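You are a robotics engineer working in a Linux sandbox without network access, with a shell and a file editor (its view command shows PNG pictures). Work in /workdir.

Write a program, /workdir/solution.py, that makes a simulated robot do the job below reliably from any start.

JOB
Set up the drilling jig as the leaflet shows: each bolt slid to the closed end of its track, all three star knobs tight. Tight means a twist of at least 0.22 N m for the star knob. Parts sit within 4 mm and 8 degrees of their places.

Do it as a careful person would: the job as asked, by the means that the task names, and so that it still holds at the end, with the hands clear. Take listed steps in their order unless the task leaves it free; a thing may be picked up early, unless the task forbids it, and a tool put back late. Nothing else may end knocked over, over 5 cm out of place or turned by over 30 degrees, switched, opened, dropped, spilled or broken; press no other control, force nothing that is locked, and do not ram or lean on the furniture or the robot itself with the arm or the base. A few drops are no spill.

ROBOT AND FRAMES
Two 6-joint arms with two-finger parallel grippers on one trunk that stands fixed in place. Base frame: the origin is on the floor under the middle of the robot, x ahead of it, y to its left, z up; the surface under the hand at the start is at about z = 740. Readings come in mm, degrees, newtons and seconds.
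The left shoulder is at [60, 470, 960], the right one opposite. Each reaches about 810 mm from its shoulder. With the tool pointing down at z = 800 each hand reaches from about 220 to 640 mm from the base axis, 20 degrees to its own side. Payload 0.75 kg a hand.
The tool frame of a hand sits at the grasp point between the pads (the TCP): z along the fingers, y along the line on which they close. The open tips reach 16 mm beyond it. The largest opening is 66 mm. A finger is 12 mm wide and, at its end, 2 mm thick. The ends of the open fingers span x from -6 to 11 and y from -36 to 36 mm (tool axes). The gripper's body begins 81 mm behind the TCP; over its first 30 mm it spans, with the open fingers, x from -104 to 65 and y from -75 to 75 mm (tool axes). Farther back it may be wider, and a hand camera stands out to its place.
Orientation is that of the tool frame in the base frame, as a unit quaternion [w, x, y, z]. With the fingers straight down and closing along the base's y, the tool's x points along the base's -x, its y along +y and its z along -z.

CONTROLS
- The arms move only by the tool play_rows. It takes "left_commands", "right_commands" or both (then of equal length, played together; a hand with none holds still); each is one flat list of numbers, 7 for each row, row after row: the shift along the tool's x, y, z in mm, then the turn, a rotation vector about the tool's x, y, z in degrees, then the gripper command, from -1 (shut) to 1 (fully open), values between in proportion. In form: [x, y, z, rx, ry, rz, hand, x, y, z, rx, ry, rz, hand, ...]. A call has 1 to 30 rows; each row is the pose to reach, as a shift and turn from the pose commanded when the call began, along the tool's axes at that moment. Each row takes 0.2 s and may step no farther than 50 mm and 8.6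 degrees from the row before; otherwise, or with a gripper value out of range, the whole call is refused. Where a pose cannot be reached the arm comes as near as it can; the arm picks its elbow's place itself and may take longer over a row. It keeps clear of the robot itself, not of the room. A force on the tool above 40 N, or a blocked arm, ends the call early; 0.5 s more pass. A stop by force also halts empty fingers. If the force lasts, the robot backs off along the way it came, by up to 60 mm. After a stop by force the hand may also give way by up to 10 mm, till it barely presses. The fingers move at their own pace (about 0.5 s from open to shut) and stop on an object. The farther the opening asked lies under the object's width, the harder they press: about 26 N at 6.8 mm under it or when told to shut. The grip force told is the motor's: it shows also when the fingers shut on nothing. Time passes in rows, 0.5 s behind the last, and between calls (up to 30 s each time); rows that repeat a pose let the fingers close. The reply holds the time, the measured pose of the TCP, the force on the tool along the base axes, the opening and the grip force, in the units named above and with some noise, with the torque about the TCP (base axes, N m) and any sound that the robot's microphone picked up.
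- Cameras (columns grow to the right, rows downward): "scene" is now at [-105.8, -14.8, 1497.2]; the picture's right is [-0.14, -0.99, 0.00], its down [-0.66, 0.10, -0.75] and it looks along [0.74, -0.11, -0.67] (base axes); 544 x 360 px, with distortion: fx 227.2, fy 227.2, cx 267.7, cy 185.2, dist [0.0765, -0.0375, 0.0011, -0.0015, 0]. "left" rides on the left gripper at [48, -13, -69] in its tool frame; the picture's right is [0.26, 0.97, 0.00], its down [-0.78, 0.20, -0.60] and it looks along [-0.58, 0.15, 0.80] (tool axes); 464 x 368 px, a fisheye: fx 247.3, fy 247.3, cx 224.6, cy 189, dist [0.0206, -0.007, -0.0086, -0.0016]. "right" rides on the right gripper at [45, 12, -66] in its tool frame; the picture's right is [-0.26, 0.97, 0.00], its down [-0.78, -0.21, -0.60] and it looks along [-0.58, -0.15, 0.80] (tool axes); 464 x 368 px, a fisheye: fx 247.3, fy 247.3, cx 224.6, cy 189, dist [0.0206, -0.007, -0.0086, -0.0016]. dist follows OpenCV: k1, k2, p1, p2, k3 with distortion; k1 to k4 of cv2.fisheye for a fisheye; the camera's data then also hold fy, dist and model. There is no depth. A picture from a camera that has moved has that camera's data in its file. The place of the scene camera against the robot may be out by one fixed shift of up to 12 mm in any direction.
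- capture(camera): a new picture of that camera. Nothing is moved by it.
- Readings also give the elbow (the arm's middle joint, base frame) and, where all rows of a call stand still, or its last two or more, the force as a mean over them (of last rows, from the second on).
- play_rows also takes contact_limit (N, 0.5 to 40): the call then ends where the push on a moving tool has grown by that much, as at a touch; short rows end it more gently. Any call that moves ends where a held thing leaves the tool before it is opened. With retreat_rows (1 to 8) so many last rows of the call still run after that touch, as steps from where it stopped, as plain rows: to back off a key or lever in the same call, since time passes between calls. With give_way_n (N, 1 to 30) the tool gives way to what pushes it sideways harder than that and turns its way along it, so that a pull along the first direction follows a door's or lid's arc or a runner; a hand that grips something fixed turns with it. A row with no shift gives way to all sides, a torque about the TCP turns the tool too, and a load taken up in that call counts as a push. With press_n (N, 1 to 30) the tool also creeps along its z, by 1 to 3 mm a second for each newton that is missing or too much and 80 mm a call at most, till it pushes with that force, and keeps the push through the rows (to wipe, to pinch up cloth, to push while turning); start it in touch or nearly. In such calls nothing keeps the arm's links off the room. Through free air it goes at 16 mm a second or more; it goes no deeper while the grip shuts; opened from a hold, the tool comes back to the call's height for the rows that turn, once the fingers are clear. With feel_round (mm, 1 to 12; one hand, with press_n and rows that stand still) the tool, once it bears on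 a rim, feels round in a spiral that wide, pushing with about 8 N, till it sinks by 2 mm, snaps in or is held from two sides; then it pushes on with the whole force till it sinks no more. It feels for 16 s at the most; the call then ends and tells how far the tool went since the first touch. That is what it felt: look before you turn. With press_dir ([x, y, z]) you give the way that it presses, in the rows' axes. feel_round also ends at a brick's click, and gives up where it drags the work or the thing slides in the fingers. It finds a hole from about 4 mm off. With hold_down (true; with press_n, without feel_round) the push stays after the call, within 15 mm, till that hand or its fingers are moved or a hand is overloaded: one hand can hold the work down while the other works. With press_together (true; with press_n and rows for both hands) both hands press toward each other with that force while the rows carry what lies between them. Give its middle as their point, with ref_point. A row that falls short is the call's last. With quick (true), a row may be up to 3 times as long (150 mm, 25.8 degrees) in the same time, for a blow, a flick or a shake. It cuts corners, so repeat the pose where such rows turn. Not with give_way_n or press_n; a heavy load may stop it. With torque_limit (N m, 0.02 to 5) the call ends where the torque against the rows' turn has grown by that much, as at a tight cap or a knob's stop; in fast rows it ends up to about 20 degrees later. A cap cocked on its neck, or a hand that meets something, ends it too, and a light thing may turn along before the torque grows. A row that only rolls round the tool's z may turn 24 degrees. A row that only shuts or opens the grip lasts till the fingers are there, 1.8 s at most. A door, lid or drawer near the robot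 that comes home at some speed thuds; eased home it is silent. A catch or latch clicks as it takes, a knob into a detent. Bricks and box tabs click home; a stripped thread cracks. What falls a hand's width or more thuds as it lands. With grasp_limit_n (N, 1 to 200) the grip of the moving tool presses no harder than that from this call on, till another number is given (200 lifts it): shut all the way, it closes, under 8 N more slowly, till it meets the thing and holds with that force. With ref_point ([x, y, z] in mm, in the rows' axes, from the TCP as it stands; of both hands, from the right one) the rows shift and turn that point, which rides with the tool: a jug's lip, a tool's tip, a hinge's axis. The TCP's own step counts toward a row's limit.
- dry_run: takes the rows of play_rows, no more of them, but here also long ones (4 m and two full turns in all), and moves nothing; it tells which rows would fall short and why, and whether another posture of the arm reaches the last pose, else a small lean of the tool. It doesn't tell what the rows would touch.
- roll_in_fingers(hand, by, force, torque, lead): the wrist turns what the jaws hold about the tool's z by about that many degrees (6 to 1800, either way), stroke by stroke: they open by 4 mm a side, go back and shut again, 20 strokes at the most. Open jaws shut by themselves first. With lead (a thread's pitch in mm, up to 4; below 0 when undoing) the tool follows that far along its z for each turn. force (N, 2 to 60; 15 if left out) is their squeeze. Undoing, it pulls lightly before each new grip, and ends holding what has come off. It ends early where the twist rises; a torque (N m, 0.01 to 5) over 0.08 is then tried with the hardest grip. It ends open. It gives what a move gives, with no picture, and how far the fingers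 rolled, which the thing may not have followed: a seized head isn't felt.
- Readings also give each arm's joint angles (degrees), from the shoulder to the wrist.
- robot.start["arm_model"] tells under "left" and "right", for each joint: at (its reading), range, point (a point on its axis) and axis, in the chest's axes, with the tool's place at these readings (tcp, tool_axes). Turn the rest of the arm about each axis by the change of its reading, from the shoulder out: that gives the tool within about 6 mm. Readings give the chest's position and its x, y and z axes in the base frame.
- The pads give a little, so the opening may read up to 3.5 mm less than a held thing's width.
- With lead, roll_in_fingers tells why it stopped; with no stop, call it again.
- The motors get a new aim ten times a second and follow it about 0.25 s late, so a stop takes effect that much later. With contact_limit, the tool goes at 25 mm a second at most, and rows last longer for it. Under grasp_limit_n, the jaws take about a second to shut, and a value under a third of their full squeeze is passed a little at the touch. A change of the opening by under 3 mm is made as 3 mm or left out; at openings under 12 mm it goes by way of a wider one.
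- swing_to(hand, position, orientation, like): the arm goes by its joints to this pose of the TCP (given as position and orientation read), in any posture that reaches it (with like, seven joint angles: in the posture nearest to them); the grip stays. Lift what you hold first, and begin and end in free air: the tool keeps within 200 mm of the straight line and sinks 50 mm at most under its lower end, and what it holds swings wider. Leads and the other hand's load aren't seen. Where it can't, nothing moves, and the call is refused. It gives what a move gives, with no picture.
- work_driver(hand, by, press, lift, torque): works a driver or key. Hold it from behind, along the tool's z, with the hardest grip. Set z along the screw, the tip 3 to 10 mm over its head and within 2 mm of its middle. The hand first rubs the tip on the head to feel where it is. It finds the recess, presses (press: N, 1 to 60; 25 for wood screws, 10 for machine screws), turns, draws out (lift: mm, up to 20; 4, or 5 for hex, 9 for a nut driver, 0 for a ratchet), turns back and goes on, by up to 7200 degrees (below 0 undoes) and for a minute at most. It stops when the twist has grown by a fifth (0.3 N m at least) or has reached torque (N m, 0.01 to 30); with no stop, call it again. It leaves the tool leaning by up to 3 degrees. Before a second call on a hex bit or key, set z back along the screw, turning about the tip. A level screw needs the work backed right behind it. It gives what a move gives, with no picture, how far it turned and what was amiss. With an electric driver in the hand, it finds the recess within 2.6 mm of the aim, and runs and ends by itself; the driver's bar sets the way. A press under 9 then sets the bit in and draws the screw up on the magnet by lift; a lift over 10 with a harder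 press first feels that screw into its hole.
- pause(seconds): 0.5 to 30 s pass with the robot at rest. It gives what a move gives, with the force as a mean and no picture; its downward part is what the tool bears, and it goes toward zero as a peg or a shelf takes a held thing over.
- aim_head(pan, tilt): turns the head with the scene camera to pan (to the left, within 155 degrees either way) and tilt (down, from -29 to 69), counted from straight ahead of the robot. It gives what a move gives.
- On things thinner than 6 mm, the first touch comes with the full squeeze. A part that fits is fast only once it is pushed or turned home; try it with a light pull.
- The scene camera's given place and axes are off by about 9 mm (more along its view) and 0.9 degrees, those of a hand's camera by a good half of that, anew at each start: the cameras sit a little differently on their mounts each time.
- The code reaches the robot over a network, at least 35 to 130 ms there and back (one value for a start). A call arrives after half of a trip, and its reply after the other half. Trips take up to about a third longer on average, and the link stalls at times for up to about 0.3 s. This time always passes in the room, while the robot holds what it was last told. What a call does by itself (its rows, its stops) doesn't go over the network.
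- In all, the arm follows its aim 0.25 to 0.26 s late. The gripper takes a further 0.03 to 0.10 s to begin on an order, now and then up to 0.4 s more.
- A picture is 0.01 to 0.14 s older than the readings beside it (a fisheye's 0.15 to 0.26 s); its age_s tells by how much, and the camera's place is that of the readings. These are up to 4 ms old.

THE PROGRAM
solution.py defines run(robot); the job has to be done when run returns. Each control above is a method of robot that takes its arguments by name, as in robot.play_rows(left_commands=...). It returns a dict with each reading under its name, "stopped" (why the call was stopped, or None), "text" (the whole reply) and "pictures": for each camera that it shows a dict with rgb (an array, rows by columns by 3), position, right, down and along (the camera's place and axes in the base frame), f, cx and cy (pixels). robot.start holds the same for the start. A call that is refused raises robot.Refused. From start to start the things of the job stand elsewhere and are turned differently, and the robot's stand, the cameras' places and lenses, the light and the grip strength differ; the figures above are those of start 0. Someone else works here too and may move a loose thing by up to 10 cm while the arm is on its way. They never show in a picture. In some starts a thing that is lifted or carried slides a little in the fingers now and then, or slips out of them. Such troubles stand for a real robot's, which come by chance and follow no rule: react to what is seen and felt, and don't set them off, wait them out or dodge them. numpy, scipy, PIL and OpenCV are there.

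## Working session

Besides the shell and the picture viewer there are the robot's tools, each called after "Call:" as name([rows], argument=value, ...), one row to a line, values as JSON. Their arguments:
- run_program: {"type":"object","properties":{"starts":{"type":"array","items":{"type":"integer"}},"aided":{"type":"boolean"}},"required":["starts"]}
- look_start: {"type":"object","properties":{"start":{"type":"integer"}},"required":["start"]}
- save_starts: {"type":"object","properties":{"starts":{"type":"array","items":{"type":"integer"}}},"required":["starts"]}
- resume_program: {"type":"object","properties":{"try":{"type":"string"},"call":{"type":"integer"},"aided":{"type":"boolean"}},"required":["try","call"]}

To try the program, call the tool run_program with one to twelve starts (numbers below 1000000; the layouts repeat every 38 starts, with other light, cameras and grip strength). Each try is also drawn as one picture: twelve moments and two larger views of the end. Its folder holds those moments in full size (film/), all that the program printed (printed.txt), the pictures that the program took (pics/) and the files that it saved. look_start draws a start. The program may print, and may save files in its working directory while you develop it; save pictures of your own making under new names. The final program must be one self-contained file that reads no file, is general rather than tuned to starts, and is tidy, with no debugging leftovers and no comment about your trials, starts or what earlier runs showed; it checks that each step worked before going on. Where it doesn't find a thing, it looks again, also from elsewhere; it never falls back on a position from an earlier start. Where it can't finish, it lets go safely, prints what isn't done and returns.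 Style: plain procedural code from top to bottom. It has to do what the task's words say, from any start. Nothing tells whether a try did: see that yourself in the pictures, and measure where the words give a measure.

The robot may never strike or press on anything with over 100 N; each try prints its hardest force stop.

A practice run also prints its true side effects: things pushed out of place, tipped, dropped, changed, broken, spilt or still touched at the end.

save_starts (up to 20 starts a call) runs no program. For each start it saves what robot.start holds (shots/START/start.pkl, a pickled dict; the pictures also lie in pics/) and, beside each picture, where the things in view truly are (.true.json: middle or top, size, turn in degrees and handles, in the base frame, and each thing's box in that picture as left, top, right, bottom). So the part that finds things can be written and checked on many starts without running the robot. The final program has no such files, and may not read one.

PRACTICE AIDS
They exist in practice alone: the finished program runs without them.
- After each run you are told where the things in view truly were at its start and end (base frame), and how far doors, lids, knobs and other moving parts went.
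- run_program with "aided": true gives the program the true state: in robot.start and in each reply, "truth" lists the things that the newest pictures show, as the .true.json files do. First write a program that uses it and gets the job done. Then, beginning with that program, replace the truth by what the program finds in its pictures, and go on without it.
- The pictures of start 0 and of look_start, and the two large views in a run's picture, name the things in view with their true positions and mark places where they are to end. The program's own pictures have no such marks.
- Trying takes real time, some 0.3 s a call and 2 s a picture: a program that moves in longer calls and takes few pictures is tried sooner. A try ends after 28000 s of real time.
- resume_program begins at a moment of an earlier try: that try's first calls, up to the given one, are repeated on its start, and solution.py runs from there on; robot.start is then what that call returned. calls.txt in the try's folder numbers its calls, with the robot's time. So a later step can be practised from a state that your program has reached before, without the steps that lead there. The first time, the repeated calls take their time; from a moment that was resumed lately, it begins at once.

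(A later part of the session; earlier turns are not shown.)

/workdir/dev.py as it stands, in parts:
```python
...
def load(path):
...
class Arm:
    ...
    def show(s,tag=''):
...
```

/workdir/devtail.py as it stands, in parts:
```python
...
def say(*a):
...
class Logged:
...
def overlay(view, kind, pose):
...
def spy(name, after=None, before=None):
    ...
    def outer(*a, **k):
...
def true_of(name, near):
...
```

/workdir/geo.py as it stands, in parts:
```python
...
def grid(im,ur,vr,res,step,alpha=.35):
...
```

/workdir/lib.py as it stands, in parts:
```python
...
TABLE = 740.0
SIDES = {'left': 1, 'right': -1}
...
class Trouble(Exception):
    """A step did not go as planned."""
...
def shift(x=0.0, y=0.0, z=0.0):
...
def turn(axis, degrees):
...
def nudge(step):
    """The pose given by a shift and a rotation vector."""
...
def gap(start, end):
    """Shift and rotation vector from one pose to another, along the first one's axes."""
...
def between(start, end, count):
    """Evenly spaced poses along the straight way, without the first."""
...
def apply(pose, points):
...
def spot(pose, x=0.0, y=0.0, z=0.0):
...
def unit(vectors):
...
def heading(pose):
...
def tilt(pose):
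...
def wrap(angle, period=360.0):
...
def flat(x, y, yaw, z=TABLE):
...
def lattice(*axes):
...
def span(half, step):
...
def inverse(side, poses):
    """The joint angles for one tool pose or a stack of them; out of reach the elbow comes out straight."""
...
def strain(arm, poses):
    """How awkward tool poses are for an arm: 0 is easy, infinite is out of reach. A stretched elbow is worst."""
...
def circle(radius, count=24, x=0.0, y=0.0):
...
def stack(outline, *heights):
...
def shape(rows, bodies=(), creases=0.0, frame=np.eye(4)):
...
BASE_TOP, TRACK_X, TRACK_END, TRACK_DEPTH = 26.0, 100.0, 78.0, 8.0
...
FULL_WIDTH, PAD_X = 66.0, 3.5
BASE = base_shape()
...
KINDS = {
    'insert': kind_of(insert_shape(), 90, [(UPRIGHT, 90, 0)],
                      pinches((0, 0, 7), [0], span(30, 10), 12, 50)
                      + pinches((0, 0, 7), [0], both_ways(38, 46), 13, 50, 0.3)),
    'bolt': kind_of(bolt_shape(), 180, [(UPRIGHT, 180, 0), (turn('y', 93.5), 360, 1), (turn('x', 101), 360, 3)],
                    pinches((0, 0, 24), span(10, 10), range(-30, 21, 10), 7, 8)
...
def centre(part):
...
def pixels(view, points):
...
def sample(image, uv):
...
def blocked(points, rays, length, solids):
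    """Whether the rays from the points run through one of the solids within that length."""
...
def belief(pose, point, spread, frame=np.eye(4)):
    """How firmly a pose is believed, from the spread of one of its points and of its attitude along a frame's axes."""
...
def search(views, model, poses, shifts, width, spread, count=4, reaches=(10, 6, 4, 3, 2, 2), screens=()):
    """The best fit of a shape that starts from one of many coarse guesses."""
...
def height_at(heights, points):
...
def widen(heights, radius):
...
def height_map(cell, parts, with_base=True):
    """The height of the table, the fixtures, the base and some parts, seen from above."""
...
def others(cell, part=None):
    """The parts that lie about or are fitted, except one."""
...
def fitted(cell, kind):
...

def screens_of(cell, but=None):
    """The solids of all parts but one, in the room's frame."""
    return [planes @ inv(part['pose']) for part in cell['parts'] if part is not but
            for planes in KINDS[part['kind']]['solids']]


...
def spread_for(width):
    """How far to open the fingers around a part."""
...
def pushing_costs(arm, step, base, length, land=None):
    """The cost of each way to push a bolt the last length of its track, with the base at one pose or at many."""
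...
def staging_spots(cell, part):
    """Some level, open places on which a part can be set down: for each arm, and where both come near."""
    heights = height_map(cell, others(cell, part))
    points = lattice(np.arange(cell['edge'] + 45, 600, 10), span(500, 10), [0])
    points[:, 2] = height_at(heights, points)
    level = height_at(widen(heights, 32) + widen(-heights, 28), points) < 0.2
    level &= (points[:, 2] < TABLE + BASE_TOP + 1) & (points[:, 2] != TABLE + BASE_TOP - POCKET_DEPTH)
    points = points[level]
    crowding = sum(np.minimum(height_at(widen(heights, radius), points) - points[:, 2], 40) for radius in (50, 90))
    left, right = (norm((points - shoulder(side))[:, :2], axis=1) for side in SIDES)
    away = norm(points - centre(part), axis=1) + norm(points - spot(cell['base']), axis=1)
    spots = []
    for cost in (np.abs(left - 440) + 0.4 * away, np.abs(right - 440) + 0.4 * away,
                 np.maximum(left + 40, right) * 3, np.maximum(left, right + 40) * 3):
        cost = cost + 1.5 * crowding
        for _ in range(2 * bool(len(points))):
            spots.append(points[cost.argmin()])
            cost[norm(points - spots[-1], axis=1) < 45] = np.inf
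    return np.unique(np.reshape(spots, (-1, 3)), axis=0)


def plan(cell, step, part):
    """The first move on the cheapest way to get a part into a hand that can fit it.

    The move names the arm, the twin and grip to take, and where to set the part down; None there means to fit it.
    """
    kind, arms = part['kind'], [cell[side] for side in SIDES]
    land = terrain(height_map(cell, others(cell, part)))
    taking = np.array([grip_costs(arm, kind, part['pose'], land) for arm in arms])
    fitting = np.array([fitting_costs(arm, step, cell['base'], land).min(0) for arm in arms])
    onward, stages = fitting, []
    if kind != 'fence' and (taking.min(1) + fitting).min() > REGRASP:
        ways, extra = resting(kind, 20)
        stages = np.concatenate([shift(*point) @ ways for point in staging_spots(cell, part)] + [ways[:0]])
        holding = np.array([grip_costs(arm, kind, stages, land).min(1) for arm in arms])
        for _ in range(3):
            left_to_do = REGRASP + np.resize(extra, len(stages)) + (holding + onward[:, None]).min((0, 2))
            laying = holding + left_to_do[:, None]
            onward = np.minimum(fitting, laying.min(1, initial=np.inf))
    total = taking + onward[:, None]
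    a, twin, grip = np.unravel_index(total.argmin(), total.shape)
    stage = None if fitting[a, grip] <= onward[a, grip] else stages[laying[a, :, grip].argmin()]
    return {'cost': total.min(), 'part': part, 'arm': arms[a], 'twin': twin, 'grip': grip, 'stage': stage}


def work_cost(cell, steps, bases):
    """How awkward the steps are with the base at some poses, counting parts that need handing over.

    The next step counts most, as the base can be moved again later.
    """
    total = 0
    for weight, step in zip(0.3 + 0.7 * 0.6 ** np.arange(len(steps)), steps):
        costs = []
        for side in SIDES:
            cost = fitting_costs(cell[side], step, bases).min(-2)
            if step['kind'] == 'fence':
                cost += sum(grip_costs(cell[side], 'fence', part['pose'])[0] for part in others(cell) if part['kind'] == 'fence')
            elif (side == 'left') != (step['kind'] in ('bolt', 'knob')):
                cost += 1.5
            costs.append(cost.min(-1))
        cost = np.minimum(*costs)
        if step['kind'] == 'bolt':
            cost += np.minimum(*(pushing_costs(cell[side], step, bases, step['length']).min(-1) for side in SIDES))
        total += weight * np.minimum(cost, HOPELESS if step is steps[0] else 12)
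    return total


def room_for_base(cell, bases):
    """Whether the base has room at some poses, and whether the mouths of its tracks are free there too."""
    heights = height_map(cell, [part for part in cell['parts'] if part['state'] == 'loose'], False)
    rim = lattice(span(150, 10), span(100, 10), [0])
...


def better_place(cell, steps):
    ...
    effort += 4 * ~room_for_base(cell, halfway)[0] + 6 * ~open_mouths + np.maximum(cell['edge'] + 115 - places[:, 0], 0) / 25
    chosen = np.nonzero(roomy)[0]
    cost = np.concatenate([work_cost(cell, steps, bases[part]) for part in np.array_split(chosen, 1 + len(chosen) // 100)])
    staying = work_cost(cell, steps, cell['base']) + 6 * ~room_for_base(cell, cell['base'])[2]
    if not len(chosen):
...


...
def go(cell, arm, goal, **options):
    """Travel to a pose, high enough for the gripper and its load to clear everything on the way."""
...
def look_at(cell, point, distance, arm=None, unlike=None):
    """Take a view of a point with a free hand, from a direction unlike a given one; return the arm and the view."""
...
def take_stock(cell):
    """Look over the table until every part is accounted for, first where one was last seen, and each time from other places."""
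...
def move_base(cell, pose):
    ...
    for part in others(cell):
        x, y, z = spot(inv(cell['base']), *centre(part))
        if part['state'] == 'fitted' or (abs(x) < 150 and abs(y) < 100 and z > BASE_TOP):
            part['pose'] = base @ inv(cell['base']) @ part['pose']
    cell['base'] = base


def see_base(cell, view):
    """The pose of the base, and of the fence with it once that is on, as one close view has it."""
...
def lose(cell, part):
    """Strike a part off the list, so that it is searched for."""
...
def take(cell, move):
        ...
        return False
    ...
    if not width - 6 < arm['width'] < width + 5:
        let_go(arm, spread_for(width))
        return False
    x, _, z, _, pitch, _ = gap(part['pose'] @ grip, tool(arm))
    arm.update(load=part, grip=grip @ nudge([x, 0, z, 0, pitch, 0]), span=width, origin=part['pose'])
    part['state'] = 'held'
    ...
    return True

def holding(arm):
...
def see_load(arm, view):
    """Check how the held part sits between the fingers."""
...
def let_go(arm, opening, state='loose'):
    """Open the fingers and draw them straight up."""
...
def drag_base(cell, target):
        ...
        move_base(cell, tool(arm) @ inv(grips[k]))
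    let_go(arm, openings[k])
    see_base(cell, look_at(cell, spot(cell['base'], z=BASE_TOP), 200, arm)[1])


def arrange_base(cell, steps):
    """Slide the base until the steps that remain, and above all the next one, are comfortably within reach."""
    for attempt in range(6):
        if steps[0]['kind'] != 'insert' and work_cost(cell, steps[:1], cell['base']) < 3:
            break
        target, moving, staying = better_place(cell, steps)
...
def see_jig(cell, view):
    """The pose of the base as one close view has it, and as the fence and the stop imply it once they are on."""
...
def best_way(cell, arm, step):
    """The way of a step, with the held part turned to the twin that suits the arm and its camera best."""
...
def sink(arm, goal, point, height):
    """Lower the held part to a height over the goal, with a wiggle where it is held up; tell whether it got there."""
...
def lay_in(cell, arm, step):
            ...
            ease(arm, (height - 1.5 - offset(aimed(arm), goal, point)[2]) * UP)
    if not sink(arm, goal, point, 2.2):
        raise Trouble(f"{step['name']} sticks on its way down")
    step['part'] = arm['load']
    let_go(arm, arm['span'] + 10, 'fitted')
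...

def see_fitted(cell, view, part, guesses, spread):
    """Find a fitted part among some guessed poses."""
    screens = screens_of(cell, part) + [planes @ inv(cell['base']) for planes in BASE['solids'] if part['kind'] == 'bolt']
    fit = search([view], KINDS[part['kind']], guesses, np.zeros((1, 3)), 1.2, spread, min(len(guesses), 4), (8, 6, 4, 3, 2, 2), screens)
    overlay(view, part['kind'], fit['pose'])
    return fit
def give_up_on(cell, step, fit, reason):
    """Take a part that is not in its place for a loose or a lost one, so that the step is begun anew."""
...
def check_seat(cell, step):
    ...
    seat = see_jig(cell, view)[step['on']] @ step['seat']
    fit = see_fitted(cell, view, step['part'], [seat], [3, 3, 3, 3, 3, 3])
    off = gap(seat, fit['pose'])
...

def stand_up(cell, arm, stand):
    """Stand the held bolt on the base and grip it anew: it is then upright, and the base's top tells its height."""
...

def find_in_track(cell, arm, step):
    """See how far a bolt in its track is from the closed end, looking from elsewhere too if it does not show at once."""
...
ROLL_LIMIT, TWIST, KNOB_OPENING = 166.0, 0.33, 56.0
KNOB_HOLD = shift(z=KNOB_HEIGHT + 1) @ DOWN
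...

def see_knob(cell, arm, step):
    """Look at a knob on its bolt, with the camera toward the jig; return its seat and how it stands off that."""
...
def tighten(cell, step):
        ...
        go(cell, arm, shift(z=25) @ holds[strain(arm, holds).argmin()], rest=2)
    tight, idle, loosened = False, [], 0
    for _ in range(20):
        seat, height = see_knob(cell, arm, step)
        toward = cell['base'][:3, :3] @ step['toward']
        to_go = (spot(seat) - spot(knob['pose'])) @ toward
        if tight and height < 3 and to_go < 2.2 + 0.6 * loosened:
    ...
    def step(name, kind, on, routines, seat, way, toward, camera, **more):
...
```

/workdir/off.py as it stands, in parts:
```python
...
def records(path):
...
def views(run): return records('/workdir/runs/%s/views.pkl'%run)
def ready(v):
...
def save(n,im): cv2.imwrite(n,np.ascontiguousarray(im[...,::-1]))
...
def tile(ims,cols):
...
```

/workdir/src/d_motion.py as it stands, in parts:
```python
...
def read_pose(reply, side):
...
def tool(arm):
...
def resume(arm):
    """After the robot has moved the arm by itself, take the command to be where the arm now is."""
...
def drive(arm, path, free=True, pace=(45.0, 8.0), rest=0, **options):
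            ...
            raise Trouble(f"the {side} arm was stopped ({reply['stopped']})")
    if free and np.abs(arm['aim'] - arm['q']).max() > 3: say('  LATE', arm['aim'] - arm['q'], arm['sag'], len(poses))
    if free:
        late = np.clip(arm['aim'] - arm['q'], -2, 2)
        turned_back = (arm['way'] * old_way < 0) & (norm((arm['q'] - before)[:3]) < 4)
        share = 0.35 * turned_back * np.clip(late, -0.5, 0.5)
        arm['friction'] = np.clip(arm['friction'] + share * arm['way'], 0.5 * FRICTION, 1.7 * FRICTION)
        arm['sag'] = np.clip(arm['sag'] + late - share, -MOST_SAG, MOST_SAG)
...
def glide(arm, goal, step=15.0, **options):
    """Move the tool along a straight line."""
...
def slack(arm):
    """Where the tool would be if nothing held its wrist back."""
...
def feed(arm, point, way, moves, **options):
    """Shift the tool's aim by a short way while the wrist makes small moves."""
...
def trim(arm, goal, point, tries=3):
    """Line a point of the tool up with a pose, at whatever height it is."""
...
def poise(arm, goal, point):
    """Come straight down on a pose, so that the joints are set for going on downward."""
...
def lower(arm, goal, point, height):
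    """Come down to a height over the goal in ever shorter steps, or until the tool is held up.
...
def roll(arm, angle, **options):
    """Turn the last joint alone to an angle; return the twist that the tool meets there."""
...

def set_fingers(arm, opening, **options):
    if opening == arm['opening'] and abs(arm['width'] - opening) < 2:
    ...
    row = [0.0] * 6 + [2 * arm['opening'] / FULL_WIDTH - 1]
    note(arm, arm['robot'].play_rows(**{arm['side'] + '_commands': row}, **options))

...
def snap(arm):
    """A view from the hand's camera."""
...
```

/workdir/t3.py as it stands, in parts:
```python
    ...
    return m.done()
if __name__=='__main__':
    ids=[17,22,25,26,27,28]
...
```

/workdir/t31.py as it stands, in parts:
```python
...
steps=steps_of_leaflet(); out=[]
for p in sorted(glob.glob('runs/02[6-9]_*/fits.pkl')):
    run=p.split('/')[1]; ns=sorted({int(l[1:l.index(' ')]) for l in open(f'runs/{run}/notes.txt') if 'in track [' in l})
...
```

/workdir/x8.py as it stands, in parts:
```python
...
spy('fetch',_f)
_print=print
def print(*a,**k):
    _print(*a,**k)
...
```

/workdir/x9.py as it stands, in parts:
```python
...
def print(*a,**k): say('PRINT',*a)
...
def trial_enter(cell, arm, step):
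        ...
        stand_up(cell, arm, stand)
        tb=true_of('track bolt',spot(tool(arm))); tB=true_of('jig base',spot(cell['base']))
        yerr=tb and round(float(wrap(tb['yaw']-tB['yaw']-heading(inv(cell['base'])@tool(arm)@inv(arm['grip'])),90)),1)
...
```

```bash
cd /workdir && grep -h stood runs/031_start*/notes.txt | cut -c1-90; cat > t33.py <<'E'
from off import *
# commanded minus measured joints
run,a,b,s=sys.argv[1],int(sys.argv[2]),int(sys.argv[3]),sys.argv[4]
np.set_printoptions(precision=2)
L=records(f'runs/{run}/log.pkl'); cmd=None
st=pickle.load(open('shots/%d/start.pkl'%(int(run.split('start')[1])%38),'rb')); cmd=read_pose(st,s)
for n,name,k,r in L:
    if s+'_commands' in k:
        rows=np.reshape(k[s+'_commands'],(-1,7)); cmd=cmd@nudge(rows[-1,:6])
        if r['stopped']: cmd=read_pose(r,s)
        if a<=n<=b: q=inverse(s,read_pose(r,s)); print(n,len(rows),q,inverse(s,cmd)-q,r[s+'_width'])
E
python t33.py 031_start4 92 116 left
```

```text
[126 262s]  stood [  2.3  -0.6   3.4   0.4   0.3 -13.2] 0.45 w 6.2
[162 301s]  stood [ 0.4  0.6 -4.1  1.3 -0.2  8.8] 0.33 w 6.2
[210 356s]  stood [ 1.8  0.2  4.8  1.2  0.2 11.3] 0.54 w 6.2
[253 404s]  stood [-0.4  0.4 -0.1  0.6  0.1  9.9] 0.44 w 6.2
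[305 459s]  stood [-2.4  1.5  0.7  1.3  0.7 -5.1] 0.7 w 6.2
[354 514s]  stood [-1.1  0.7  2.5  0.8 -0.   0.1] 0.53 w 6.2
[386 542s]  stood [-0.5  0.9  1.1  1.1  0.1 -4.3] 0.56 w 6.1
[459 640s]  stood [-3.   0.6  0.1  0.1  0.4 -7.9] 0.44 w 6.2
[512 703s]  stood [-4.3 -0.   0.3 -0.1  1.   1.3] 0.65 w 6.2
[569 774s]  stood [-2.4 -0.  -4.3 -0.1  1.   5.5] 0.39 w 6.1
[92 194s]  stood [ 0.9  0.1  0.7  0.4 -0.6 -0.2] 0.59 w 6.2
[136 243s]  stood [ 0.5 -0.  -1.3 -0.3 -1.4  0.5] 0.34 w 6.2
[187 301s]  stood [ 4.1  0.2 -0.5 -0.3 -1.1 -3. ] 0.64 w 6.2
[245 371s]  stood [  1.1  -1.9 -14.2  -2.6  -2.2  -4.8] 0.2 w 6.3
[101 207s]  stood [-2.2  0.1  1.6  0.5  0.3 -0.3] 0.66 w 6.1
[149 266s]  stood [-1.3  0.2  2.1  0.5  1.   1.7] 0.69 w 6.1
[194 322s]  stood [  3.    0.5  -3.9   0.8   1.4 -11.2] 0.16 w 0.0
93 5 [-63.65  36.75  85.9   -3.99  55.52  -0.88] [-0.19  0.2  -0.08 -0.97 -0.29  0.44] 6.2
94 2 [-63.47  36.61  84.85  -4.57  54.92  -0.65] [ 0.33 -1.34 -0.41 -0.78 -0.02  0.38] 6.2
95 1 [-63.42  36.52  84.84  -4.53  55.19  -0.48] [ 0.27 -1.25  0.48 -0.83  0.    0.2 ] 6.2
96 1 [-63.41  36.73  85.4   -4.7   55.28  -0.5 ] [ 0.26  0.29  0.35 -0.65 -0.09  0.23] 6.2
97 4 [-63.39  37.68  85.95  -4.67  53.84  -0.66] [ 0.24  0.3   0.05 -0.72  0.12  0.43] 6.2
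98 1 [-63.37  37.91  86.02  -4.71  53.8   -0.5 ] [ 0.22  0.07 -0.03 -0.59 -0.53  0.49] 6.2
100 1 [-63.38  38.02  85.89  -3.87  52.91  -0.56] [ 0.23 -0.04  0.11 -0.66 -0.4   0.15] 6.2
101 1 [-63.39  37.98  86.02  -4.13  52.96  -0.57] [ 0.24  0.01 -0.03 -0.64 -0.12 -0.06] 6.2
102 1 [-63.38  38.    85.98  -4.13  52.98  -0.57] [ 0.23  0.14  0.05 -0.65 -0.35 -0.06] 6.2
103 1 [-63.33  38.14  85.9   -4.21  53.02  -0.57] [ 0.18  0.15  0.16 -0.57 -0.58 -0.05] 6.2
104 1 [-63.36  38.21  85.94  -4.14  52.8   -0.52] [ 0.21  0.19  0.13 -0.64 -0.49 -0.09] 6.2
105 1 [-63.38  38.42  85.84  -4.03  52.75  -0.61] [ 0.23  0.04  0.24 -0.76 -0.51  0.  ] 6.2
106 1 [-63.4   38.4   86.12  -3.52  52.46  -1.01] [ 0.25  0.06 -0.04 -0.64 -0.02 -0.1 ] 6.2
107 5 [-63.36  38.44  86.09  -3.03  52.7   -1.27] [ 0.21  0.02 -0.   -0.53 -0.18  0.12] 6.8
108 5 [-63.33  38.52  85.95  -2.56  52.59  -1.51] [ 0.18 -0.06  0.14 -0.52 -0.05  0.12] 6.8
109 5 [-63.28  38.44  86.14  -2.26  52.75  -1.79] [ 0.13  0.02 -0.06 -0.33 -0.05  0.16] 6.8
110 5 [-63.31  38.46  86.16  -1.81  52.55  -1.42] [ 0.16  0.06 -0.07 -0.51 -0.22 -0.32] 6.8
111 5 [-63.28  38.48  86.09  -1.41  52.52  -1.78] [ 0.13  0.04  0.   -0.44 -0.14 -0.26] 6.8
112 5 [-63.28  38.47  86.09  -0.68  52.49  -2.46] [ 0.13  0.05  0.   -0.76 -0.01  0.22] 6.8
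113 5 [-62.68  38.52  85.96  -0.89  52.36  -1.58] [ 0.23 -0.51 -0.23 -0.56  0.14 -0.05] 7.3
114 5 [-62.39  38.44  85.94  -1.08  52.66  -0.68] [ 0.51 -0.4  -0.64 -0.39 -0.24 -0.39] 7.4
115 5 [-61.66  38.78  85.42  -1.11  52.85  -0.34] [ 0.27  0.11 -0.16 -0.37 -0.3  -0.23] 7.3
```

```bash
cd /workdir && python w.py 4 42 n 4 031_start11:126,162,253,459 031_start4:92,136 031_start6:101,149 && cp tmp/a.png tmp/b.png && python w.py 4 42 y 4 031_start11:126,162,253,459
```

```text
(no output)
```

View /workdir/tmp/b.png

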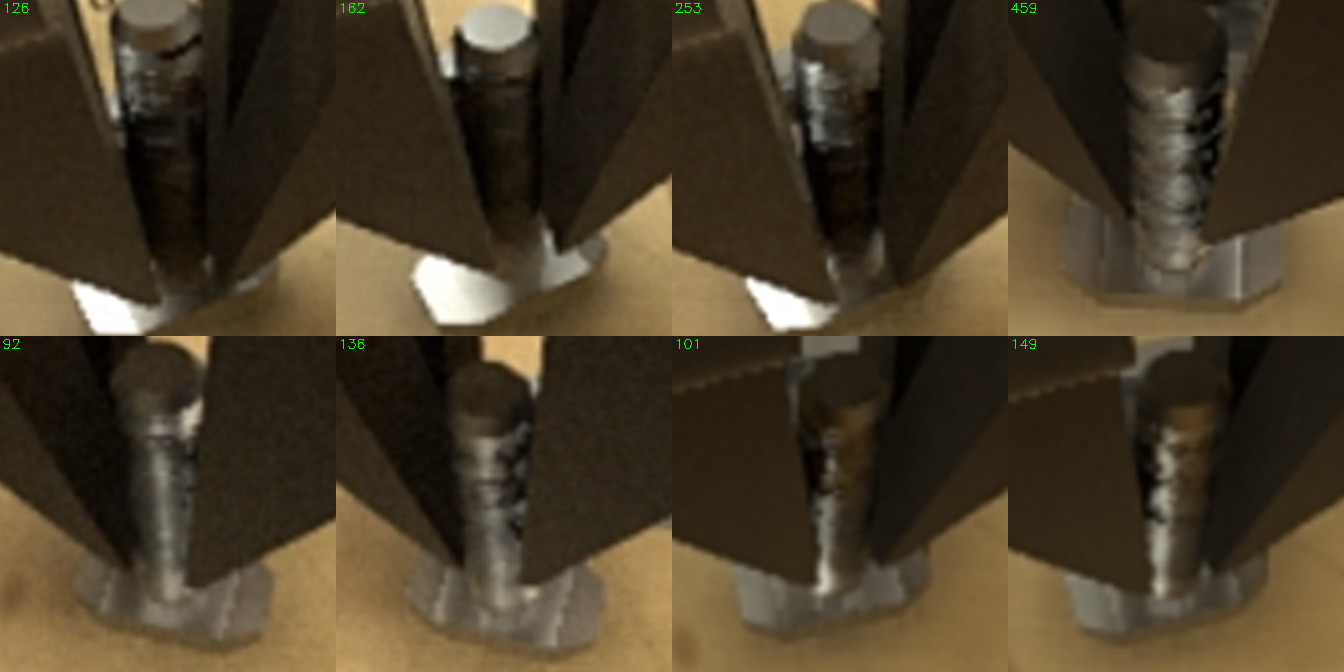

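View /workdir/tmp/a.png

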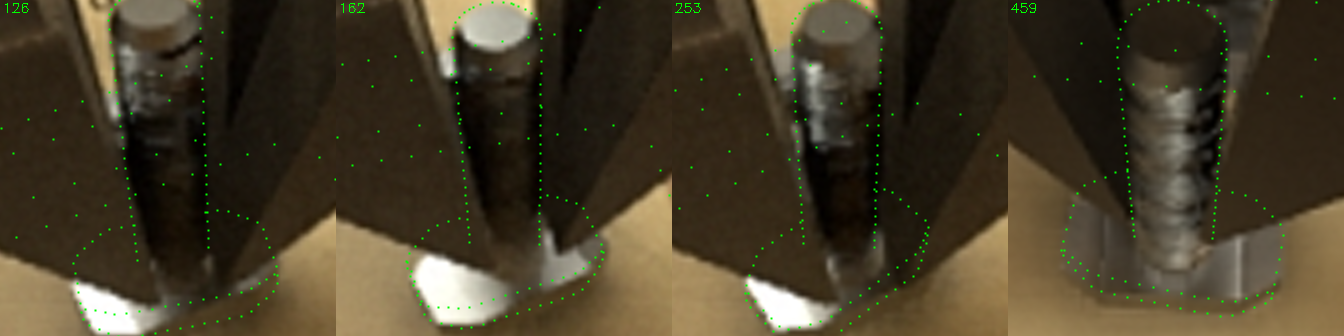

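```bash
cd /workdir && cat > t34.py <<'E'
from off import *
import re
def head_turn(view, pose, show=None):
    """yaw of a standing bolt's head from the direction of its straight edges"""
    yaws=span(20,0.5); s=span(12.5,0.25); grid=lattice(s,s,[4.0]); eye=spot(inv(pose)@view['eye'])
    uv=pixels(view,apply(pose,grid)).reshape(len(s),len(s),2)
    rays=eye-grid; far=norm(rays,axis=1)
    shank=np.unique(ConvexHull(stack(circle(5.2,12),3,42)).equations.round(5),axis=0)
    free=(sample(cv2.erode(view['free'],np.ones((5,5),np.uint8)),uv)>0.9)&~blocked(grid,rays/far[:,None],far,[shank]).reshape(uv.shape[:2])
    free&=(np.hypot(grid[:,0]/9,grid[:,1]/12.5)<1.15).reshape(free.shape)
    tone=sample(view['tone'],uv)
    gx,gy=(np.gradient(tone,0.25,axis=a)*free[...,None] for a in (0,1))
    mag=np.sqrt((gx**2+gy**2).sum(2,keepdims=True)); gx,gy=gx/(mag+P[0]),gy/(mag+P[0])
    E=[]
    for yaw in yaws:
        c,n=np.cos(np.radians(yaw)),np.sin(np.radians(yaw)); M=cv2.getRotationMatrix2D(((len(s)-1)/2,)*2,-yaw,1)
        a,b=(cv2.warpAffine(g.astype(np.float32),M,(len(s),)*2) for g in (c*gx+n*gy,c*gy-n*gx))
        A=(a[:,np.abs(s)<7.5].sum(1)**2).sum(1)[(np.abs(s)>P[2])&(np.abs(s)<10)]; B=(b[np.abs(s)<8].sum(0)**2).sum(1)[np.abs(s)>P[2]]
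        E.append([(A**P[3]).sum()**(1/P[3]),(B**P[3]).sum()**(1/P[3])])
    E=np.array(E)
    if show is not None: show.append(cv2.resize((sample(view['rgb'],uv)*(0.4+0.6*free[...,None])).astype(np.uint8),None,fx=1.6,fy=1.6))
    return yaws[(E@[1,P[1]]).argmax()],yaws[E[:,0].argmax()],yaws[E[:,1].argmax()]
if __name__=='__main__':
  import os
  if not os.path.exists('tmp/stood.pkl'):
    D=[]
    for d in sorted(glob.glob('runs/03[01]_*')):
        run=d[5:]; V={v['n']:v for v in views(run)}; F=records(d+'/fits.pkl')
        for l in open(d+'/notes.txt'):
            kind='stood' if ' stood ' in l else 'loose' if ' loose bolt True' in l else None
            if not kind: continue
            n=int(l[1:l.index(' ')]); v=V[n]; T=[T for a,k,T in F if a==n and k=='bolt'][-1]
            tb=[t for t in v['truth'] if t['name']=='track bolt']
            if not tb: continue
            t=min(tb,key=lambda t:norm(np.array(t['centre'])-spot(T,z=20)))
            if t['tilt']>2 or tilt(T)>6 or norm(np.array(t['centre'])-spot(T,z=20))>25 or (kind=='stood' and v['width']<4): continue
            B=[T for a,k,T in F if a==n and k=='base']; tB=[t for t in v['truth'] if t['name']=='jig base']
            bias=wrap(tB[0]['yaw']-heading(B[-1]),180) if B and tB else 0
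            D.append((run,n,kind,{k:x for k,x in v.items() if k!='truth'},T,wrap(t['yaw']-bias-heading(T),90)))
    pickle.dump(D,open('tmp/stood.pkl','wb'))
  D=pickle.load(open('tmp/stood.pkl','rb')); D=[(r,n,k,ready(v),T,e) for r,n,k,v,T,e in D]
  for P in ([0.1,1,3.5,1],[0.03,1,3.5,1],[0.3,1,3.5,1],[0.1,1,3.5,2]):
    ims=[]; print(P)
    for name,sel in (('031',[d for d in D if d[0][:3]=='031' and d[2]=='stood']),('030',[d for d in D if d[0][:3]=='030' and d[2]=='stood']),('loose',[d for d in D if d[2]=='loose'])):
        R=np.array([[e,*(e-np.array(head_turn(v,T,ims if name=='031' else None)))] for r,n,k,v,T,e in sel])
        print(name,len(R),'median',np.median(np.abs(R),0),'90%',np.percentile(np.abs(R),90,axis=0))
        if name=='031' and P==[0.1,1,3.5,1]: print(R.T)
  save('tmp/a.png',tile(ims,8))
E
python t34.py
```

```text
[0.1, 1, 3.5, 1]
031 14 median [1.7 0.9 2.  2. ] 90% [11.   3.3 11.2 18.6]
[[ 14.1   7.7  -2.5 -11.6  -0.9  -3.3   9.6  -0.5  -5.9   0.1  -0.5  -0.7  -0.1  -0.9]
 [  9.6   0.2  -2.5   3.4  -0.9  -3.3   2.1  -0.5  -0.9   0.1  -0.5  -0.7  -0.1  -0.9]
 [ 11.1   0.2  11.5   3.9  10.6  11.2   3.1  -0.5   8.1   0.1  -0.5  -0.7  -0.1  -0.9]
 [ -5.9  -0.3  -2.5 -31.6  -0.9  -3.3  -3.4  -0.5  -1.4   0.1  -0.5  -0.7 -13.1 -20.9]]
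030 39 median [2.8 2.1 4.8 2.2] 90% [ 8.3 15.4 21.9 13.2]
loose 30 median [1.2 1.3 1.4 1.5] 90% [2.3 3.6 4.6 9.6]
[0.03, 1, 3.5, 1]
031 14 median [1.7 0.8 1.9 1.3] 90% [11.   7.5 11.6 23.1]
030 39 median [2.8 2.6 4.8 3.1] 90% [ 8.3 14.1 23.6 14.3]
loose 30 median [1.2 1.2 1.4 1.6] 90% [ 2.3  3.2  4.5 11.9]
[0.3, 1, 3.5, 1]
031 14 median [1.7 0.9 1.8 2. ] 90% [11.   6.  11.4 18.6]
030 39 median [2.8 2.1 6.  1.9] 90% [ 8.3 15.4 21.9 11. ]
loose 30 median [1.2 1.3 1.2 1.3] 90% [2.3 3.1 4.6 6.7]
[0.1, 1, 3.5, 2]
031 14 median [1.7 0.9 1.3 4.1] 90% [11.   9.3 12.  19.3]
030 39 median [2.8 2.2 7.8 1.9] 90% [ 8.3 15.9 22.7  8.7]
loose 30 median [1.2 1.3 1.3 1.8] 90% [2.3 3.1 3.2 4.3]
```

View /workdir/tmp/a.png

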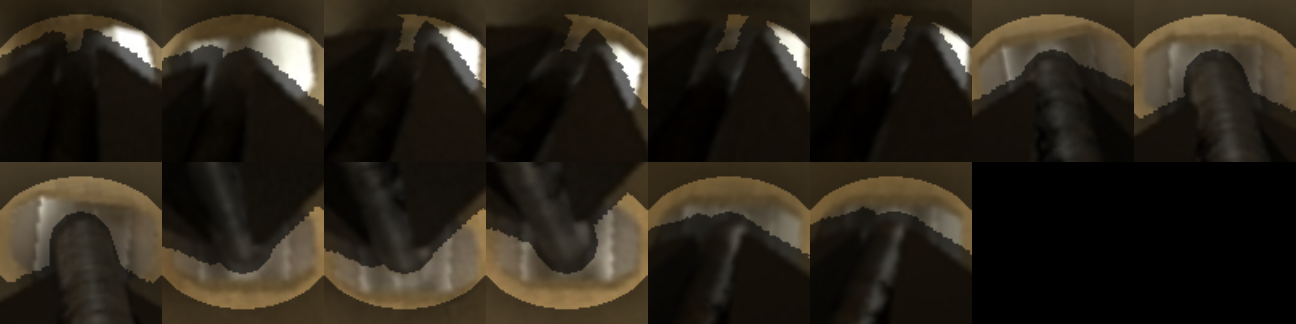

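```bash
cd /workdir && python - <<'E'
def sub(f,a,b):
    s=open(f).read(); assert s.count(a)==1,(f,a); open(f,'w').write(s.replace(a,b))
def cut(f,a,b,new):
    s=open(f).read(); i=s.index(a); j=s.index(b,i); open(f,'w').write(s[:i]+new+s[j:])
f='src/j_fitting.py'
cut(f,"def stand_up(","def find_in_track(",'''NOSE, LIGHT_GRIP = shift(y=11), 2.5
SHAKE = np.array([[1 / 3, 0.8, 2], [2 / 3, 0, -2], [1, -0.8, 2], [1, 0, -2], [1, 0, 0]])


def see_standing(cell, arm, guess, reach, angle):
    """Find a bolt that stands on the base, within some reach and angle of a guess."""
    view = snap(arm)
    base = see_base(cell, view)
    pose = base @ flat(*spot(inv(base) @ guess, z=20)[:2], heading(inv(base) @ guess), BASE_TOP)
    poses = [pose @ turn('z', yaw) for yaw in span(angle, angle / 5)]
    fit = search([view], KINDS['bolt'], poses, lattice(span(reach, 1), span(reach, 1), [0]), 1.2,
                 [2, 2, 0.1, 1, 0.5, angle / 2], 4, (6, 4, 3, 2, 2))
    say(' stood', gap(pose, fit['pose']), fit['match'], 'w', arm['width']); overlay(view, 'bolt', fit['pose'])
    return fit['pose'] if fit['match'] > 0.25 else pose


def stand_up(cell, arm, step):
    """Stand the held bolt on the base and grip it anew: it is then upright, its head has been seen, and the base tells its height."""
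    stand, bolt = step['way'][0], arm['load']
    go(cell, arm, shift(z=18) @ cell['base'] @ stand @ arm['grip'], rest=2)
    view = snap(arm)
    see_load(arm, view)
    goal = see_base(cell, view) @ stand @ arm['grip']
    glide(arm, shift(z=4) @ goal, step=6, rest=1)
    lower(arm, goal, spot(inv(arm['grip'])), -7)
    bolt.update(pose=tool(arm) @ inv(arm['grip']), state='loose')
    arm['load'] = None
    set_fingers(arm, 44)
    bolt['pose'] = see_standing(cell, arm, bolt['pose'], 4, 25)
    glide(arm, bolt['pose'] @ arm['hold'], step=4, rest=1)
    trim(arm, bolt['pose'] @ arm['hold'], (PAD_X, 0, 10), 2)
    set_fingers(arm, 0)
    if not holding(arm):
        raise Trouble('the bolt has fallen over')
    arm['load'], bolt['state'] = bolt, 'held'
    bolt['pose'] = see_standing(cell, arm, bolt['pose'], 2, 1)
    arm['grip'] = inv(bolt['pose']) @ tool(arm)


def nose_at(gate, pose, arm):
    """How far the front of the held bolt's head is beside, inside and above a track's mouth, and how it is turned."""
    return gap(gate, pose @ inv(arm['grip']) @ NOSE)[[0, 1, 2, 5]]


def jog(arm, gate, way, side, ahead, yaw):
    """Move the lightly held bolt a little along the mouth's axes, by the arm and by the wrist, and shake it."""
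    moves = SHAKE[:, :1] * [side, ahead, yaw] + np.insert(SHAKE[:, 1:], 1, 0, 1)
    feed(arm, spot(inv(arm['grip']) @ NOSE), gate[:3, :3] @ way, moves @ turn('z', heading(gate))[:3, :3].T, grasp_limit_n=LIGHT_GRIP)


def feed_in(arm, gate, until):
    """Lean the head on the end of its track, too lightly to shift the base, let it down until it slips in, and follow it."""
    depth, halts, log = -99, 0, []
    while halts < 4 and len(log) < 24:
        before = depth
        _, depth, height, _ = nose_at(gate, tool(arm), arm)
        side, lead, _, yaw = nose_at(gate, slack(arm), arm) - [0, depth, 0, 0]
        log.append('%.1f/%.1f(%.1f)' % (depth, height, lead))
        if depth > until:
            break
        held_up = depth < before + 0.8
        descend = held_up and depth < 10 and height > (-2 if depth < 6.5 else 0.5)
        halts = halts + 1 if depth < before + 0.3 and not descend else 0
        if depth < 10:
            jog(arm, gate, [0, 0, -0.6 * descend], -0.7 * side, 3 - lead, -yaw)
        else:
            jog(arm, gate, [0, np.clip(5 - lead, 0, 5), -np.clip(height, -1, 1) / 2], -0.7 * side, 0, -yaw)
    say(' FEED', *log, 'w', arm['width'])


def back_out(arm, gate):
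    for _ in range(10):
        depth = nose_at(gate, tool(arm), arm)[1]
        side, aim, _, yaw = nose_at(gate, slack(arm), arm)
        if depth < -3:
            break
        jog(arm, gate, [0, -np.clip(6 + aim - depth, 0, 6), 0], -0.7 * side, 0, -yaw)


def enter_track(cell, arm, step):
    """Slip a bolt's head into the open end of its track."""
    twin, mouth = inv(step['way'][0]) @ best_way(cell, arm, step)[0], step['way'][-1] @ NOSE
    arm.update(grip=twin @ arm['grip'], hold=twin @ arm['hold'])
    for _ in range(5):
        stand_up(cell, arm, step)
        gate, carry = cell['base'] @ mouth, turn('x', -1.5) @ inv(NOSE) @ arm['grip']
        point = spot(inv(carry))
        go(cell, arm, gate @ shift(0, -4, 19) @ carry)
        poise(arm, gate @ shift(0, -4, 8) @ carry, point)
        gate = see_jig(cell, snap(arm))[step['on']] @ mouth
        trim(arm, gate @ shift(y=-2) @ carry, point)
        lower(arm, gate @ carry, point, 3.2)
        trim(arm, gate @ shift(y=0.5) @ carry, point, 1)
        try:
            depth = 0
            for _ in range(4):
                feed_in(arm, gate, 9.5 if depth < 7 else 26)
                gate = see_jig(cell, snap(arm))[step['on']] @ mouth
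                _, depth, height, _ = nose_at(gate, tool(arm), arm)
                say(' NOSE', nose_at(gate, tool(arm), arm))
                if depth > 20 or (depth < 7 and height < -1.7):
                    break
        except Trouble:
            back_out(arm, gate)
            raise
        if depth > 14 and abs(height) < 5:
            step['part'] = arm['load']
            let_go(arm, 24, 'fitted')
            step['part']['pose'] = cell['base'] @ step['way'][-1] @ shift(y=depth)
            return
        back_out(arm, gate)
    raise Trouble(f"{step['name']} does not enter its track")


''')
sub(f,"""    if not sink(arm, goal, point, 2.2):
        raise Trouble(f"{step['name']} sticks on its way down")
""","""    sink(arm, goal, point, 2.2)
""")
sub(f,'''def see_fitted(cell, view, part, guesses, spread):
    """Find a fitted part among some guessed poses."""
    screens = screens_of(cell, part) + [planes @ inv(cell['base']) for planes in BASE['solids'] if part['kind'] == 'bolt']
    fit = search([view], KINDS[part['kind']], guesses, np.zeros((1, 3)), 1.2, spread, min(len(guesses), 4), (8, 6, 4, 3, 2, 2), screens)
''','''def see_fitted(cell, view, part, guesses, shifts, spread):
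    """Find a fitted part among some guessed poses and shifts."""
    fit = search([view], KINDS[part['kind']], guesses, shifts, 1.2, spread, 4, (8, 6, 4, 3, 2, 2), screens_of(cell, part))
''')
sub(f,"see_fitted(cell, view, step['part'], [seat], [3, 3, 3, 3, 3, 3])","see_fitted(cell, view, step['part'], [seat], np.zeros((1, 3)), [3, 3, 3, 3, 3, 3])")
cut(f,"def see_knob(","    tight, idle, loosened",'''def see_knob(cell, view, step, reach):
    """Look for a knob on its bolt, within some reach of the track's end; return the fit, the seat and the height over it."""
    jig = see_jig(cell, view)
    seat = jig[step['on']] @ step['seat']
    guesses = [seat @ shift(z=z) @ turn('z', yaw) for z in (0, 3.5, 7) for yaw in range(0, 60, 6)]
    shifts = np.outer(np.arange(0, -reach, -2), seat[:3, :3] @ step['toward'])
    fit = see_fitted(cell, view, step['part'], guesses, shifts, belief(seat, (0, 0, 30), [2, 2, 3, 1.5, 1.5, 8]))
    off = gap(seat, fit['pose'])
    say(' knob', off, fit['match'], gap(jig[step['track']] @ step['seat'], fit['pose'])[:2])
    fit['on bolt'] = fit['match'] > 0.3 and abs(np.cross(off[:3], step['toward'])[2]) < 6 and off[2] < 11
    if fit['on bolt']:
        step['part']['pose'] = fit['pose']
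    return fit, jig[step['track']] @ step['seat'], off[2]


def face_jig(cell, arm):
    """Turn the hand so that its camera looks toward the middle of the jig."""
    turns = np.arange(-ROLL_LIMIT, ROLL_LIMIT, 10)
    tools = inv(cell['base']) @ tool(arm) @ np.array([turn('z', angle - arm['q'][5]) for angle in turns])
    roll(arm, turns[(turns / 1000 - tools[:, :2, 0] @ unit(tools[0, :2, 3])).argmin()])


def return_to_knob(cell, step):
    """See whether a knob sits on its bolt, and bring an open hand over it."""
    eye = None
    for second_look in (False, True):
        view = look_at(cell, spot(cell['base'] @ step['seat'], z=25), 170, None, eye)[1]
        fit, eye = see_knob(cell, view, step, 40)[0], spot(view['eye'])
        if fit['on bolt']:
            break
        if second_look:
            give_up_on(cell, step, fit, 'is not on its bolt')
    holds = flat(*spot(fit['pose'])[:2], 0, spot(step['seat'])[2] + TABLE) @ KINDS['knob']['twins'] @ KNOB_HOLD
    arm = min((cell[side] for side in SIDES), key=lambda arm: strain(arm, holds).min())
    if not np.isfinite(strain(arm, holds).min()):
        raise Trouble(f"{step['name']} cannot be reached")
    arm['opening'] = KNOB_OPENING
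    go(cell, arm, shift(z=25) @ holds[strain(arm, holds).argmin()], rest=2)
    return arm


def tighten(cell, step):
    """Turn a knob stroke by stroke until it is tight, drawing its bolt toward the closed end all the while."""
    knob = step['part']
    arm = min((cell[side] for side in SIDES), key=lambda arm: norm(spot(tool(arm)) - centre(knob)))
    if norm(spot(tool(arm)) - spot(knob['pose'] @ KNOB_HOLD)) > 15:
        arm = return_to_knob(cell, step)
''')
sub(f,"""    tight, idle, loosened = False, [], 0
    for _ in range(20):
        seat, height = see_knob(cell, arm, step)
        toward = cell['base'][:3, :3] @ step['toward']
""","""    tight, idle, loosened, toward = False, [], 0, cell['base'][:3, :3] @ step['toward']
    for _ in range(20):
        face_jig(cell, arm)
        fit, seat, height = see_knob(cell, snap(arm), step, 7 + norm((spot(knob['pose']) - spot(cell['base'] @ step['seat']))[:2]))
        if not fit['on bolt']:
            raise Trouble(f"{step['name']} is not seen under the hand")
""")
f='src/d_motion.py'
sub(f,"""    if free and np.abs(arm['aim'] - arm['q']).max() > 3: say('  LATE', arm['aim'] - arm['q'], arm['sag'], len(poses))
    if free:
""","""    if free and np.abs(arm['aim'] - arm['q']).max() > 3: say('  LATE', arm['aim'] - arm['q'], arm['sag'], len(poses))
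    if free and np.abs(arm['aim'] - arm['q']).max() > 6:
        resume(arm)
        raise Trouble(f'the {side} arm did not get where it was sent')
    if free:
""")
sub(f,"def set_fingers(arm, opening, **options):","def set_fingers(arm, opening):")
sub(f,"'_commands': row}, **options))","'_commands': row}, grasp_limit_n=200))")
f='src/h_handling.py'
sub(f,"arm.update(load=part, grip=grip @ nudge([x, 0, z, 0, pitch, 0]), span=width","arm.update(load=part, hold=grip, grip=grip @ nudge([x, 0, z, 0, pitch, 0]), span=width")
sub(f,"""        let_go(arm, spread_for(width))
        return False
""","""        let_go(arm, spread_for(width))
        part.setdefault('missed', []).append(move['grip'])
        return False
""")
f='src/g_plan.py'
sub(f,"""    fitting = np.array([fitting_costs""","""    taking += 2 * np.bincount(part.get('missed', []), minlength=taking.shape[2])
    fitting = np.array([fitting_costs""")
sub(f,"""            cost += np.minimum(*(pushing_costs(cell[side], step, bases, step['length']).min(-1) for side in SIDES))
""","""            cost += np.minimum(*(pushing_costs(cell[side], step, bases, step['length']).min(-1) for side in SIDES))
            cost += np.clip((cell['edge'] + 40 - spot(bases @ step['way'][1])[..., 0]) / 20, 0, 2)
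""")
cut(f,"def room_for_base(","    chosen = np.nonzero",'''def crowding(heights, bases):
    """For the base at some poses: whether it would touch something, nearly touch it, or have a track's mouth blocked."""
    area, mouths = lattice(span(150, 12.5), span(100, 12.5), [0]), lattice([-TRACK_X, TRACK_X], [-115, -130], [0])
    return [height_at(widen(heights, margin), apply(bases, points)).max(-1) > TABLE + limit
            for points, margin, limit in ((area, 2, 1), (area, 12, 1), (mouths, 25, 12))]


def better_place(cell, steps):
    """The nearby pose of the base that suits the steps best, its cost, and the cost of leaving the base alone."""
    here = np.array([*cell['base'][:2, 3], heading(cell['base'])])
    places = lattice(np.arange(cell['edge'] + 70, max(here[0], 480) + 1, 15), here[1] + span(120, 20), here[2] + span(60, 10))
    bases, halfway = (np.array([flat(*place) for place in column]) for column in (places, (places + here) / 2))
    loose = [part for part in cell['parts'] if part['state'] == 'loose' and not on_base(cell, part)]
    boards, heights = height_map(cell, [part for part in loose if part['kind'] == 'fence'], False), height_map(cell, loose, False)
    roomy, (_, shoves, blocked_mouth) = ~crowding(boards, bases)[1], crowding(heights, bases)
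    effort = norm((places - here)[:, :2], axis=1) / 100 + np.abs(places - here)[:, 2] / 15
    effort += 4 * crowding(heights, halfway)[0] + 8 * shoves + np.maximum(cell['edge'] + 115 - places[:, 0], 0) / 25
    mouth_cost = 6 * (fitted(cell, 'fence') is None and steps[0]['kind'] != 'fence')
    effort += mouth_cost * blocked_mouth
''')
sub(f,"6 * ~room_for_base(cell, cell['base'])[2]","mouth_cost * crowding(heights, cell['base'])[2]")
sub(f,"""    crowding = sum(""","""    clutter = sum(""")
sub(f,"cost + 1.5 * crowding","cost + 1.5 * clutter")
sub('src/f_survey.py','''def screens_of(''','''def on_base(cell, part):
    x, y, z = spot(inv(cell['base']), *centre(part))
    return abs(x) < 150 and abs(y) < 100 and z > BASE_TOP


def screens_of(''')
sub('src/h_handling.py',"""        x, y, z = spot(inv(cell['base']), *centre(part))
        if part['state'] == 'fitted' or (abs(x) < 150 and abs(y) < 100 and z > BASE_TOP):
""","""        if part['state'] == 'fitted' or on_base(cell, part):
""")
f='src/i_base.py'
sub(f,"""    let_go(arm, openings[k])
    see_base(cell, look_at(cell, spot(cell['base'], z=BASE_TOP), 200, arm)[1])
""","""    let_go(arm, openings[k])
    see_base(cell, look_at(cell, spot(cell['base'], z=BASE_TOP), 200, arm)[1])
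    swept = inv(np.array(between(base, cell['base'], 6)))
    for part in others(cell):
        beyond = np.abs(apply(swept @ part['pose'], KINDS[part['kind']]['corners'])[..., :2]) - [150, 100]
        if part['state'] == 'loose' and not on_base(cell, part) and beyond.max(-1).min() < -3:
            lose(cell, part)
    take_stock(cell)
""")
E
python - <<'E'
s=open('/workdir/x8.py').read()
if 'yerr' not in s:
    s=s.replace("_print=print\n","""def _su(r,m,cell,arm,step):
    tb=true_of('track bolt',spot(tool(arm))); tB=true_of('jig base',spot(cell['base']))
    if tb and tB: say(' yerr',wrap(tb['yaw']-tB['yaw']-heading(inv(cell['base'])@tool(arm)@inv(arm['grip'])),90),'tilt',tb['tilt'],'at',spot(inv(arm['grip']),z=15),'lean',180-tilt(tool(arm)),'elbow',arm['q'][2],'head',heading(inv(cell['base'])@tool(arm)))
spy('stand_up',_su)
_print=print
""",1)
    open('/workdir/x8.py','w').write(s)
E
python build.py x8.py && (python t25.py 0 > tmp/p0.txt 2>&1 & python t25.py 1 > tmp/p1.txt 2>&1; wait; cat tmp/p0.txt tmp/p1.txt | cut -c1-190); python -m pyflakes lib.py 2>&1 | grep -v "'say'\|'overlay'" | head
```

```text
38 edge 291.0 [534.1 -28.2] 88
     >[391 -8 87] in:r 10/53 bo:lr 0/57 bo:l 10/50 fe:r 0/61 kn:lr 0/97 kn:l 0/90 bo:l 10/84 st:r 18/53 kn:lr 0/71 4s
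50 edge 300.0 [479.8 -72.7] -28
     >[415 -72 -67] in:r 0/86 bo:l 0/69 bo:lr 0/104 fe:r 0/57 kn:l 0/49 kn:lr 0/52 bo:lr 0/79 st:r 18/78 kn:lrr 0/45 5s
58 edge 294.0 [527.9  38.5] 4
     >[364 -1 14] in:r 0/62 bo:lr 0/104 bo:lr 20/53 fe:r 10/56 kn:l 0/87 kn:lll 0/62 >[409 58 34] bo:l 10/52 st:r 27/49 kn:lll 0/70 10s
61 edge 339.0 [516.6 -37.9] -175
     >[439 -77 174] in:r 0/52 >[409 -57 -155] bo:l 10/45 bo:l 0/57 fe:r 0/64 >[439 -57 164] kn:lrr 0/53 kn:lrr 0/90 bo:ll 0/59 st:r 50/79 kn:lrr 0/49 8s
64 edge 300.0 [468.9 -48.9] -93
     >[370 -28 -93] in:r 0/81 bo:l 0/98 bo:lr 0/110 fe:r 0/57 kn:l 0/55 kn:lr 0/77 bo:lr 0/102 st:r 45/74 kn:lll 0/45 5s
70 edge 288.0 [476.2  81.4] 58
     >[358 61 87] in:rl 0/75 bo:lr 10/50 bo:l 0/72 fe:r 10/45 kn:l 0/56 kn:l 0/111 bo:l 0/100 st:rl 50/107 kn:l 0/67 5s
41 edge 252.0 [421.   74.3] 84
     >[367 74 83] in:rl 0/74 bo:lr 10/49 bo:l 0/67 fe:r 20/55 kn:l 0/63 kn:l 0/111 bo:ll 0/97 st:rl 9/56 kn:l 0/70 4s
52 edge 297.0 [470.   8.] 89
     >[382 -31 88] in:r 10/58 bo:lr 0/59 bo:l 10/50 fe:r 0/66 kn:lr 0/99 kn:l 0/88 bo:ll 0/76 st:r 18/57 kn:lr 0/74 4s
60 edge 243.0 [456.1  58.6] -168
     >[358 38 172] in:r 20/60 bo:l 0/50 bo:l 0/113 fe:r 10/54 >[358 138 172] kn:l 0/51 kn:l 0/99 bo:l 0/119 st:rl 9/89 kn:lll 0/79 8s
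62 edge 300.0 [502.7  24.2] -109
     >[415 44 -109] in:r 20/69 bo:l 0/101 bo:l 0/48 fe:r 20/53 kn:l 0/45 kn:lr 0/55 bo:llr 0/82 st:rl 9/72 kn:lll 0/53 5s
69 edge 291.0 [488.8  37.8] -92
     >[421 17 -92] in:r 0/55 bo:l 0/100 bo:l 20/50 fe:r 20/52 kn:l 0/54 kn:lr 0/47 bo:lrr 0/81 st:rrll 40/87 kn:lll 0/48 4s
73 edge 357.0 [571.9  80.6] 3
     >[427 20 43] in:rl 20/62 bo:lr 0/80 >[427 20 93] bo:l 20/66 fe:r 10/46 kn:lrr 0/81 kn:lll 0/92 bo:ll 0/80 st:rr 9/55 kn:lrr 0/46 7s
python3.13: No module named pyflakes
```

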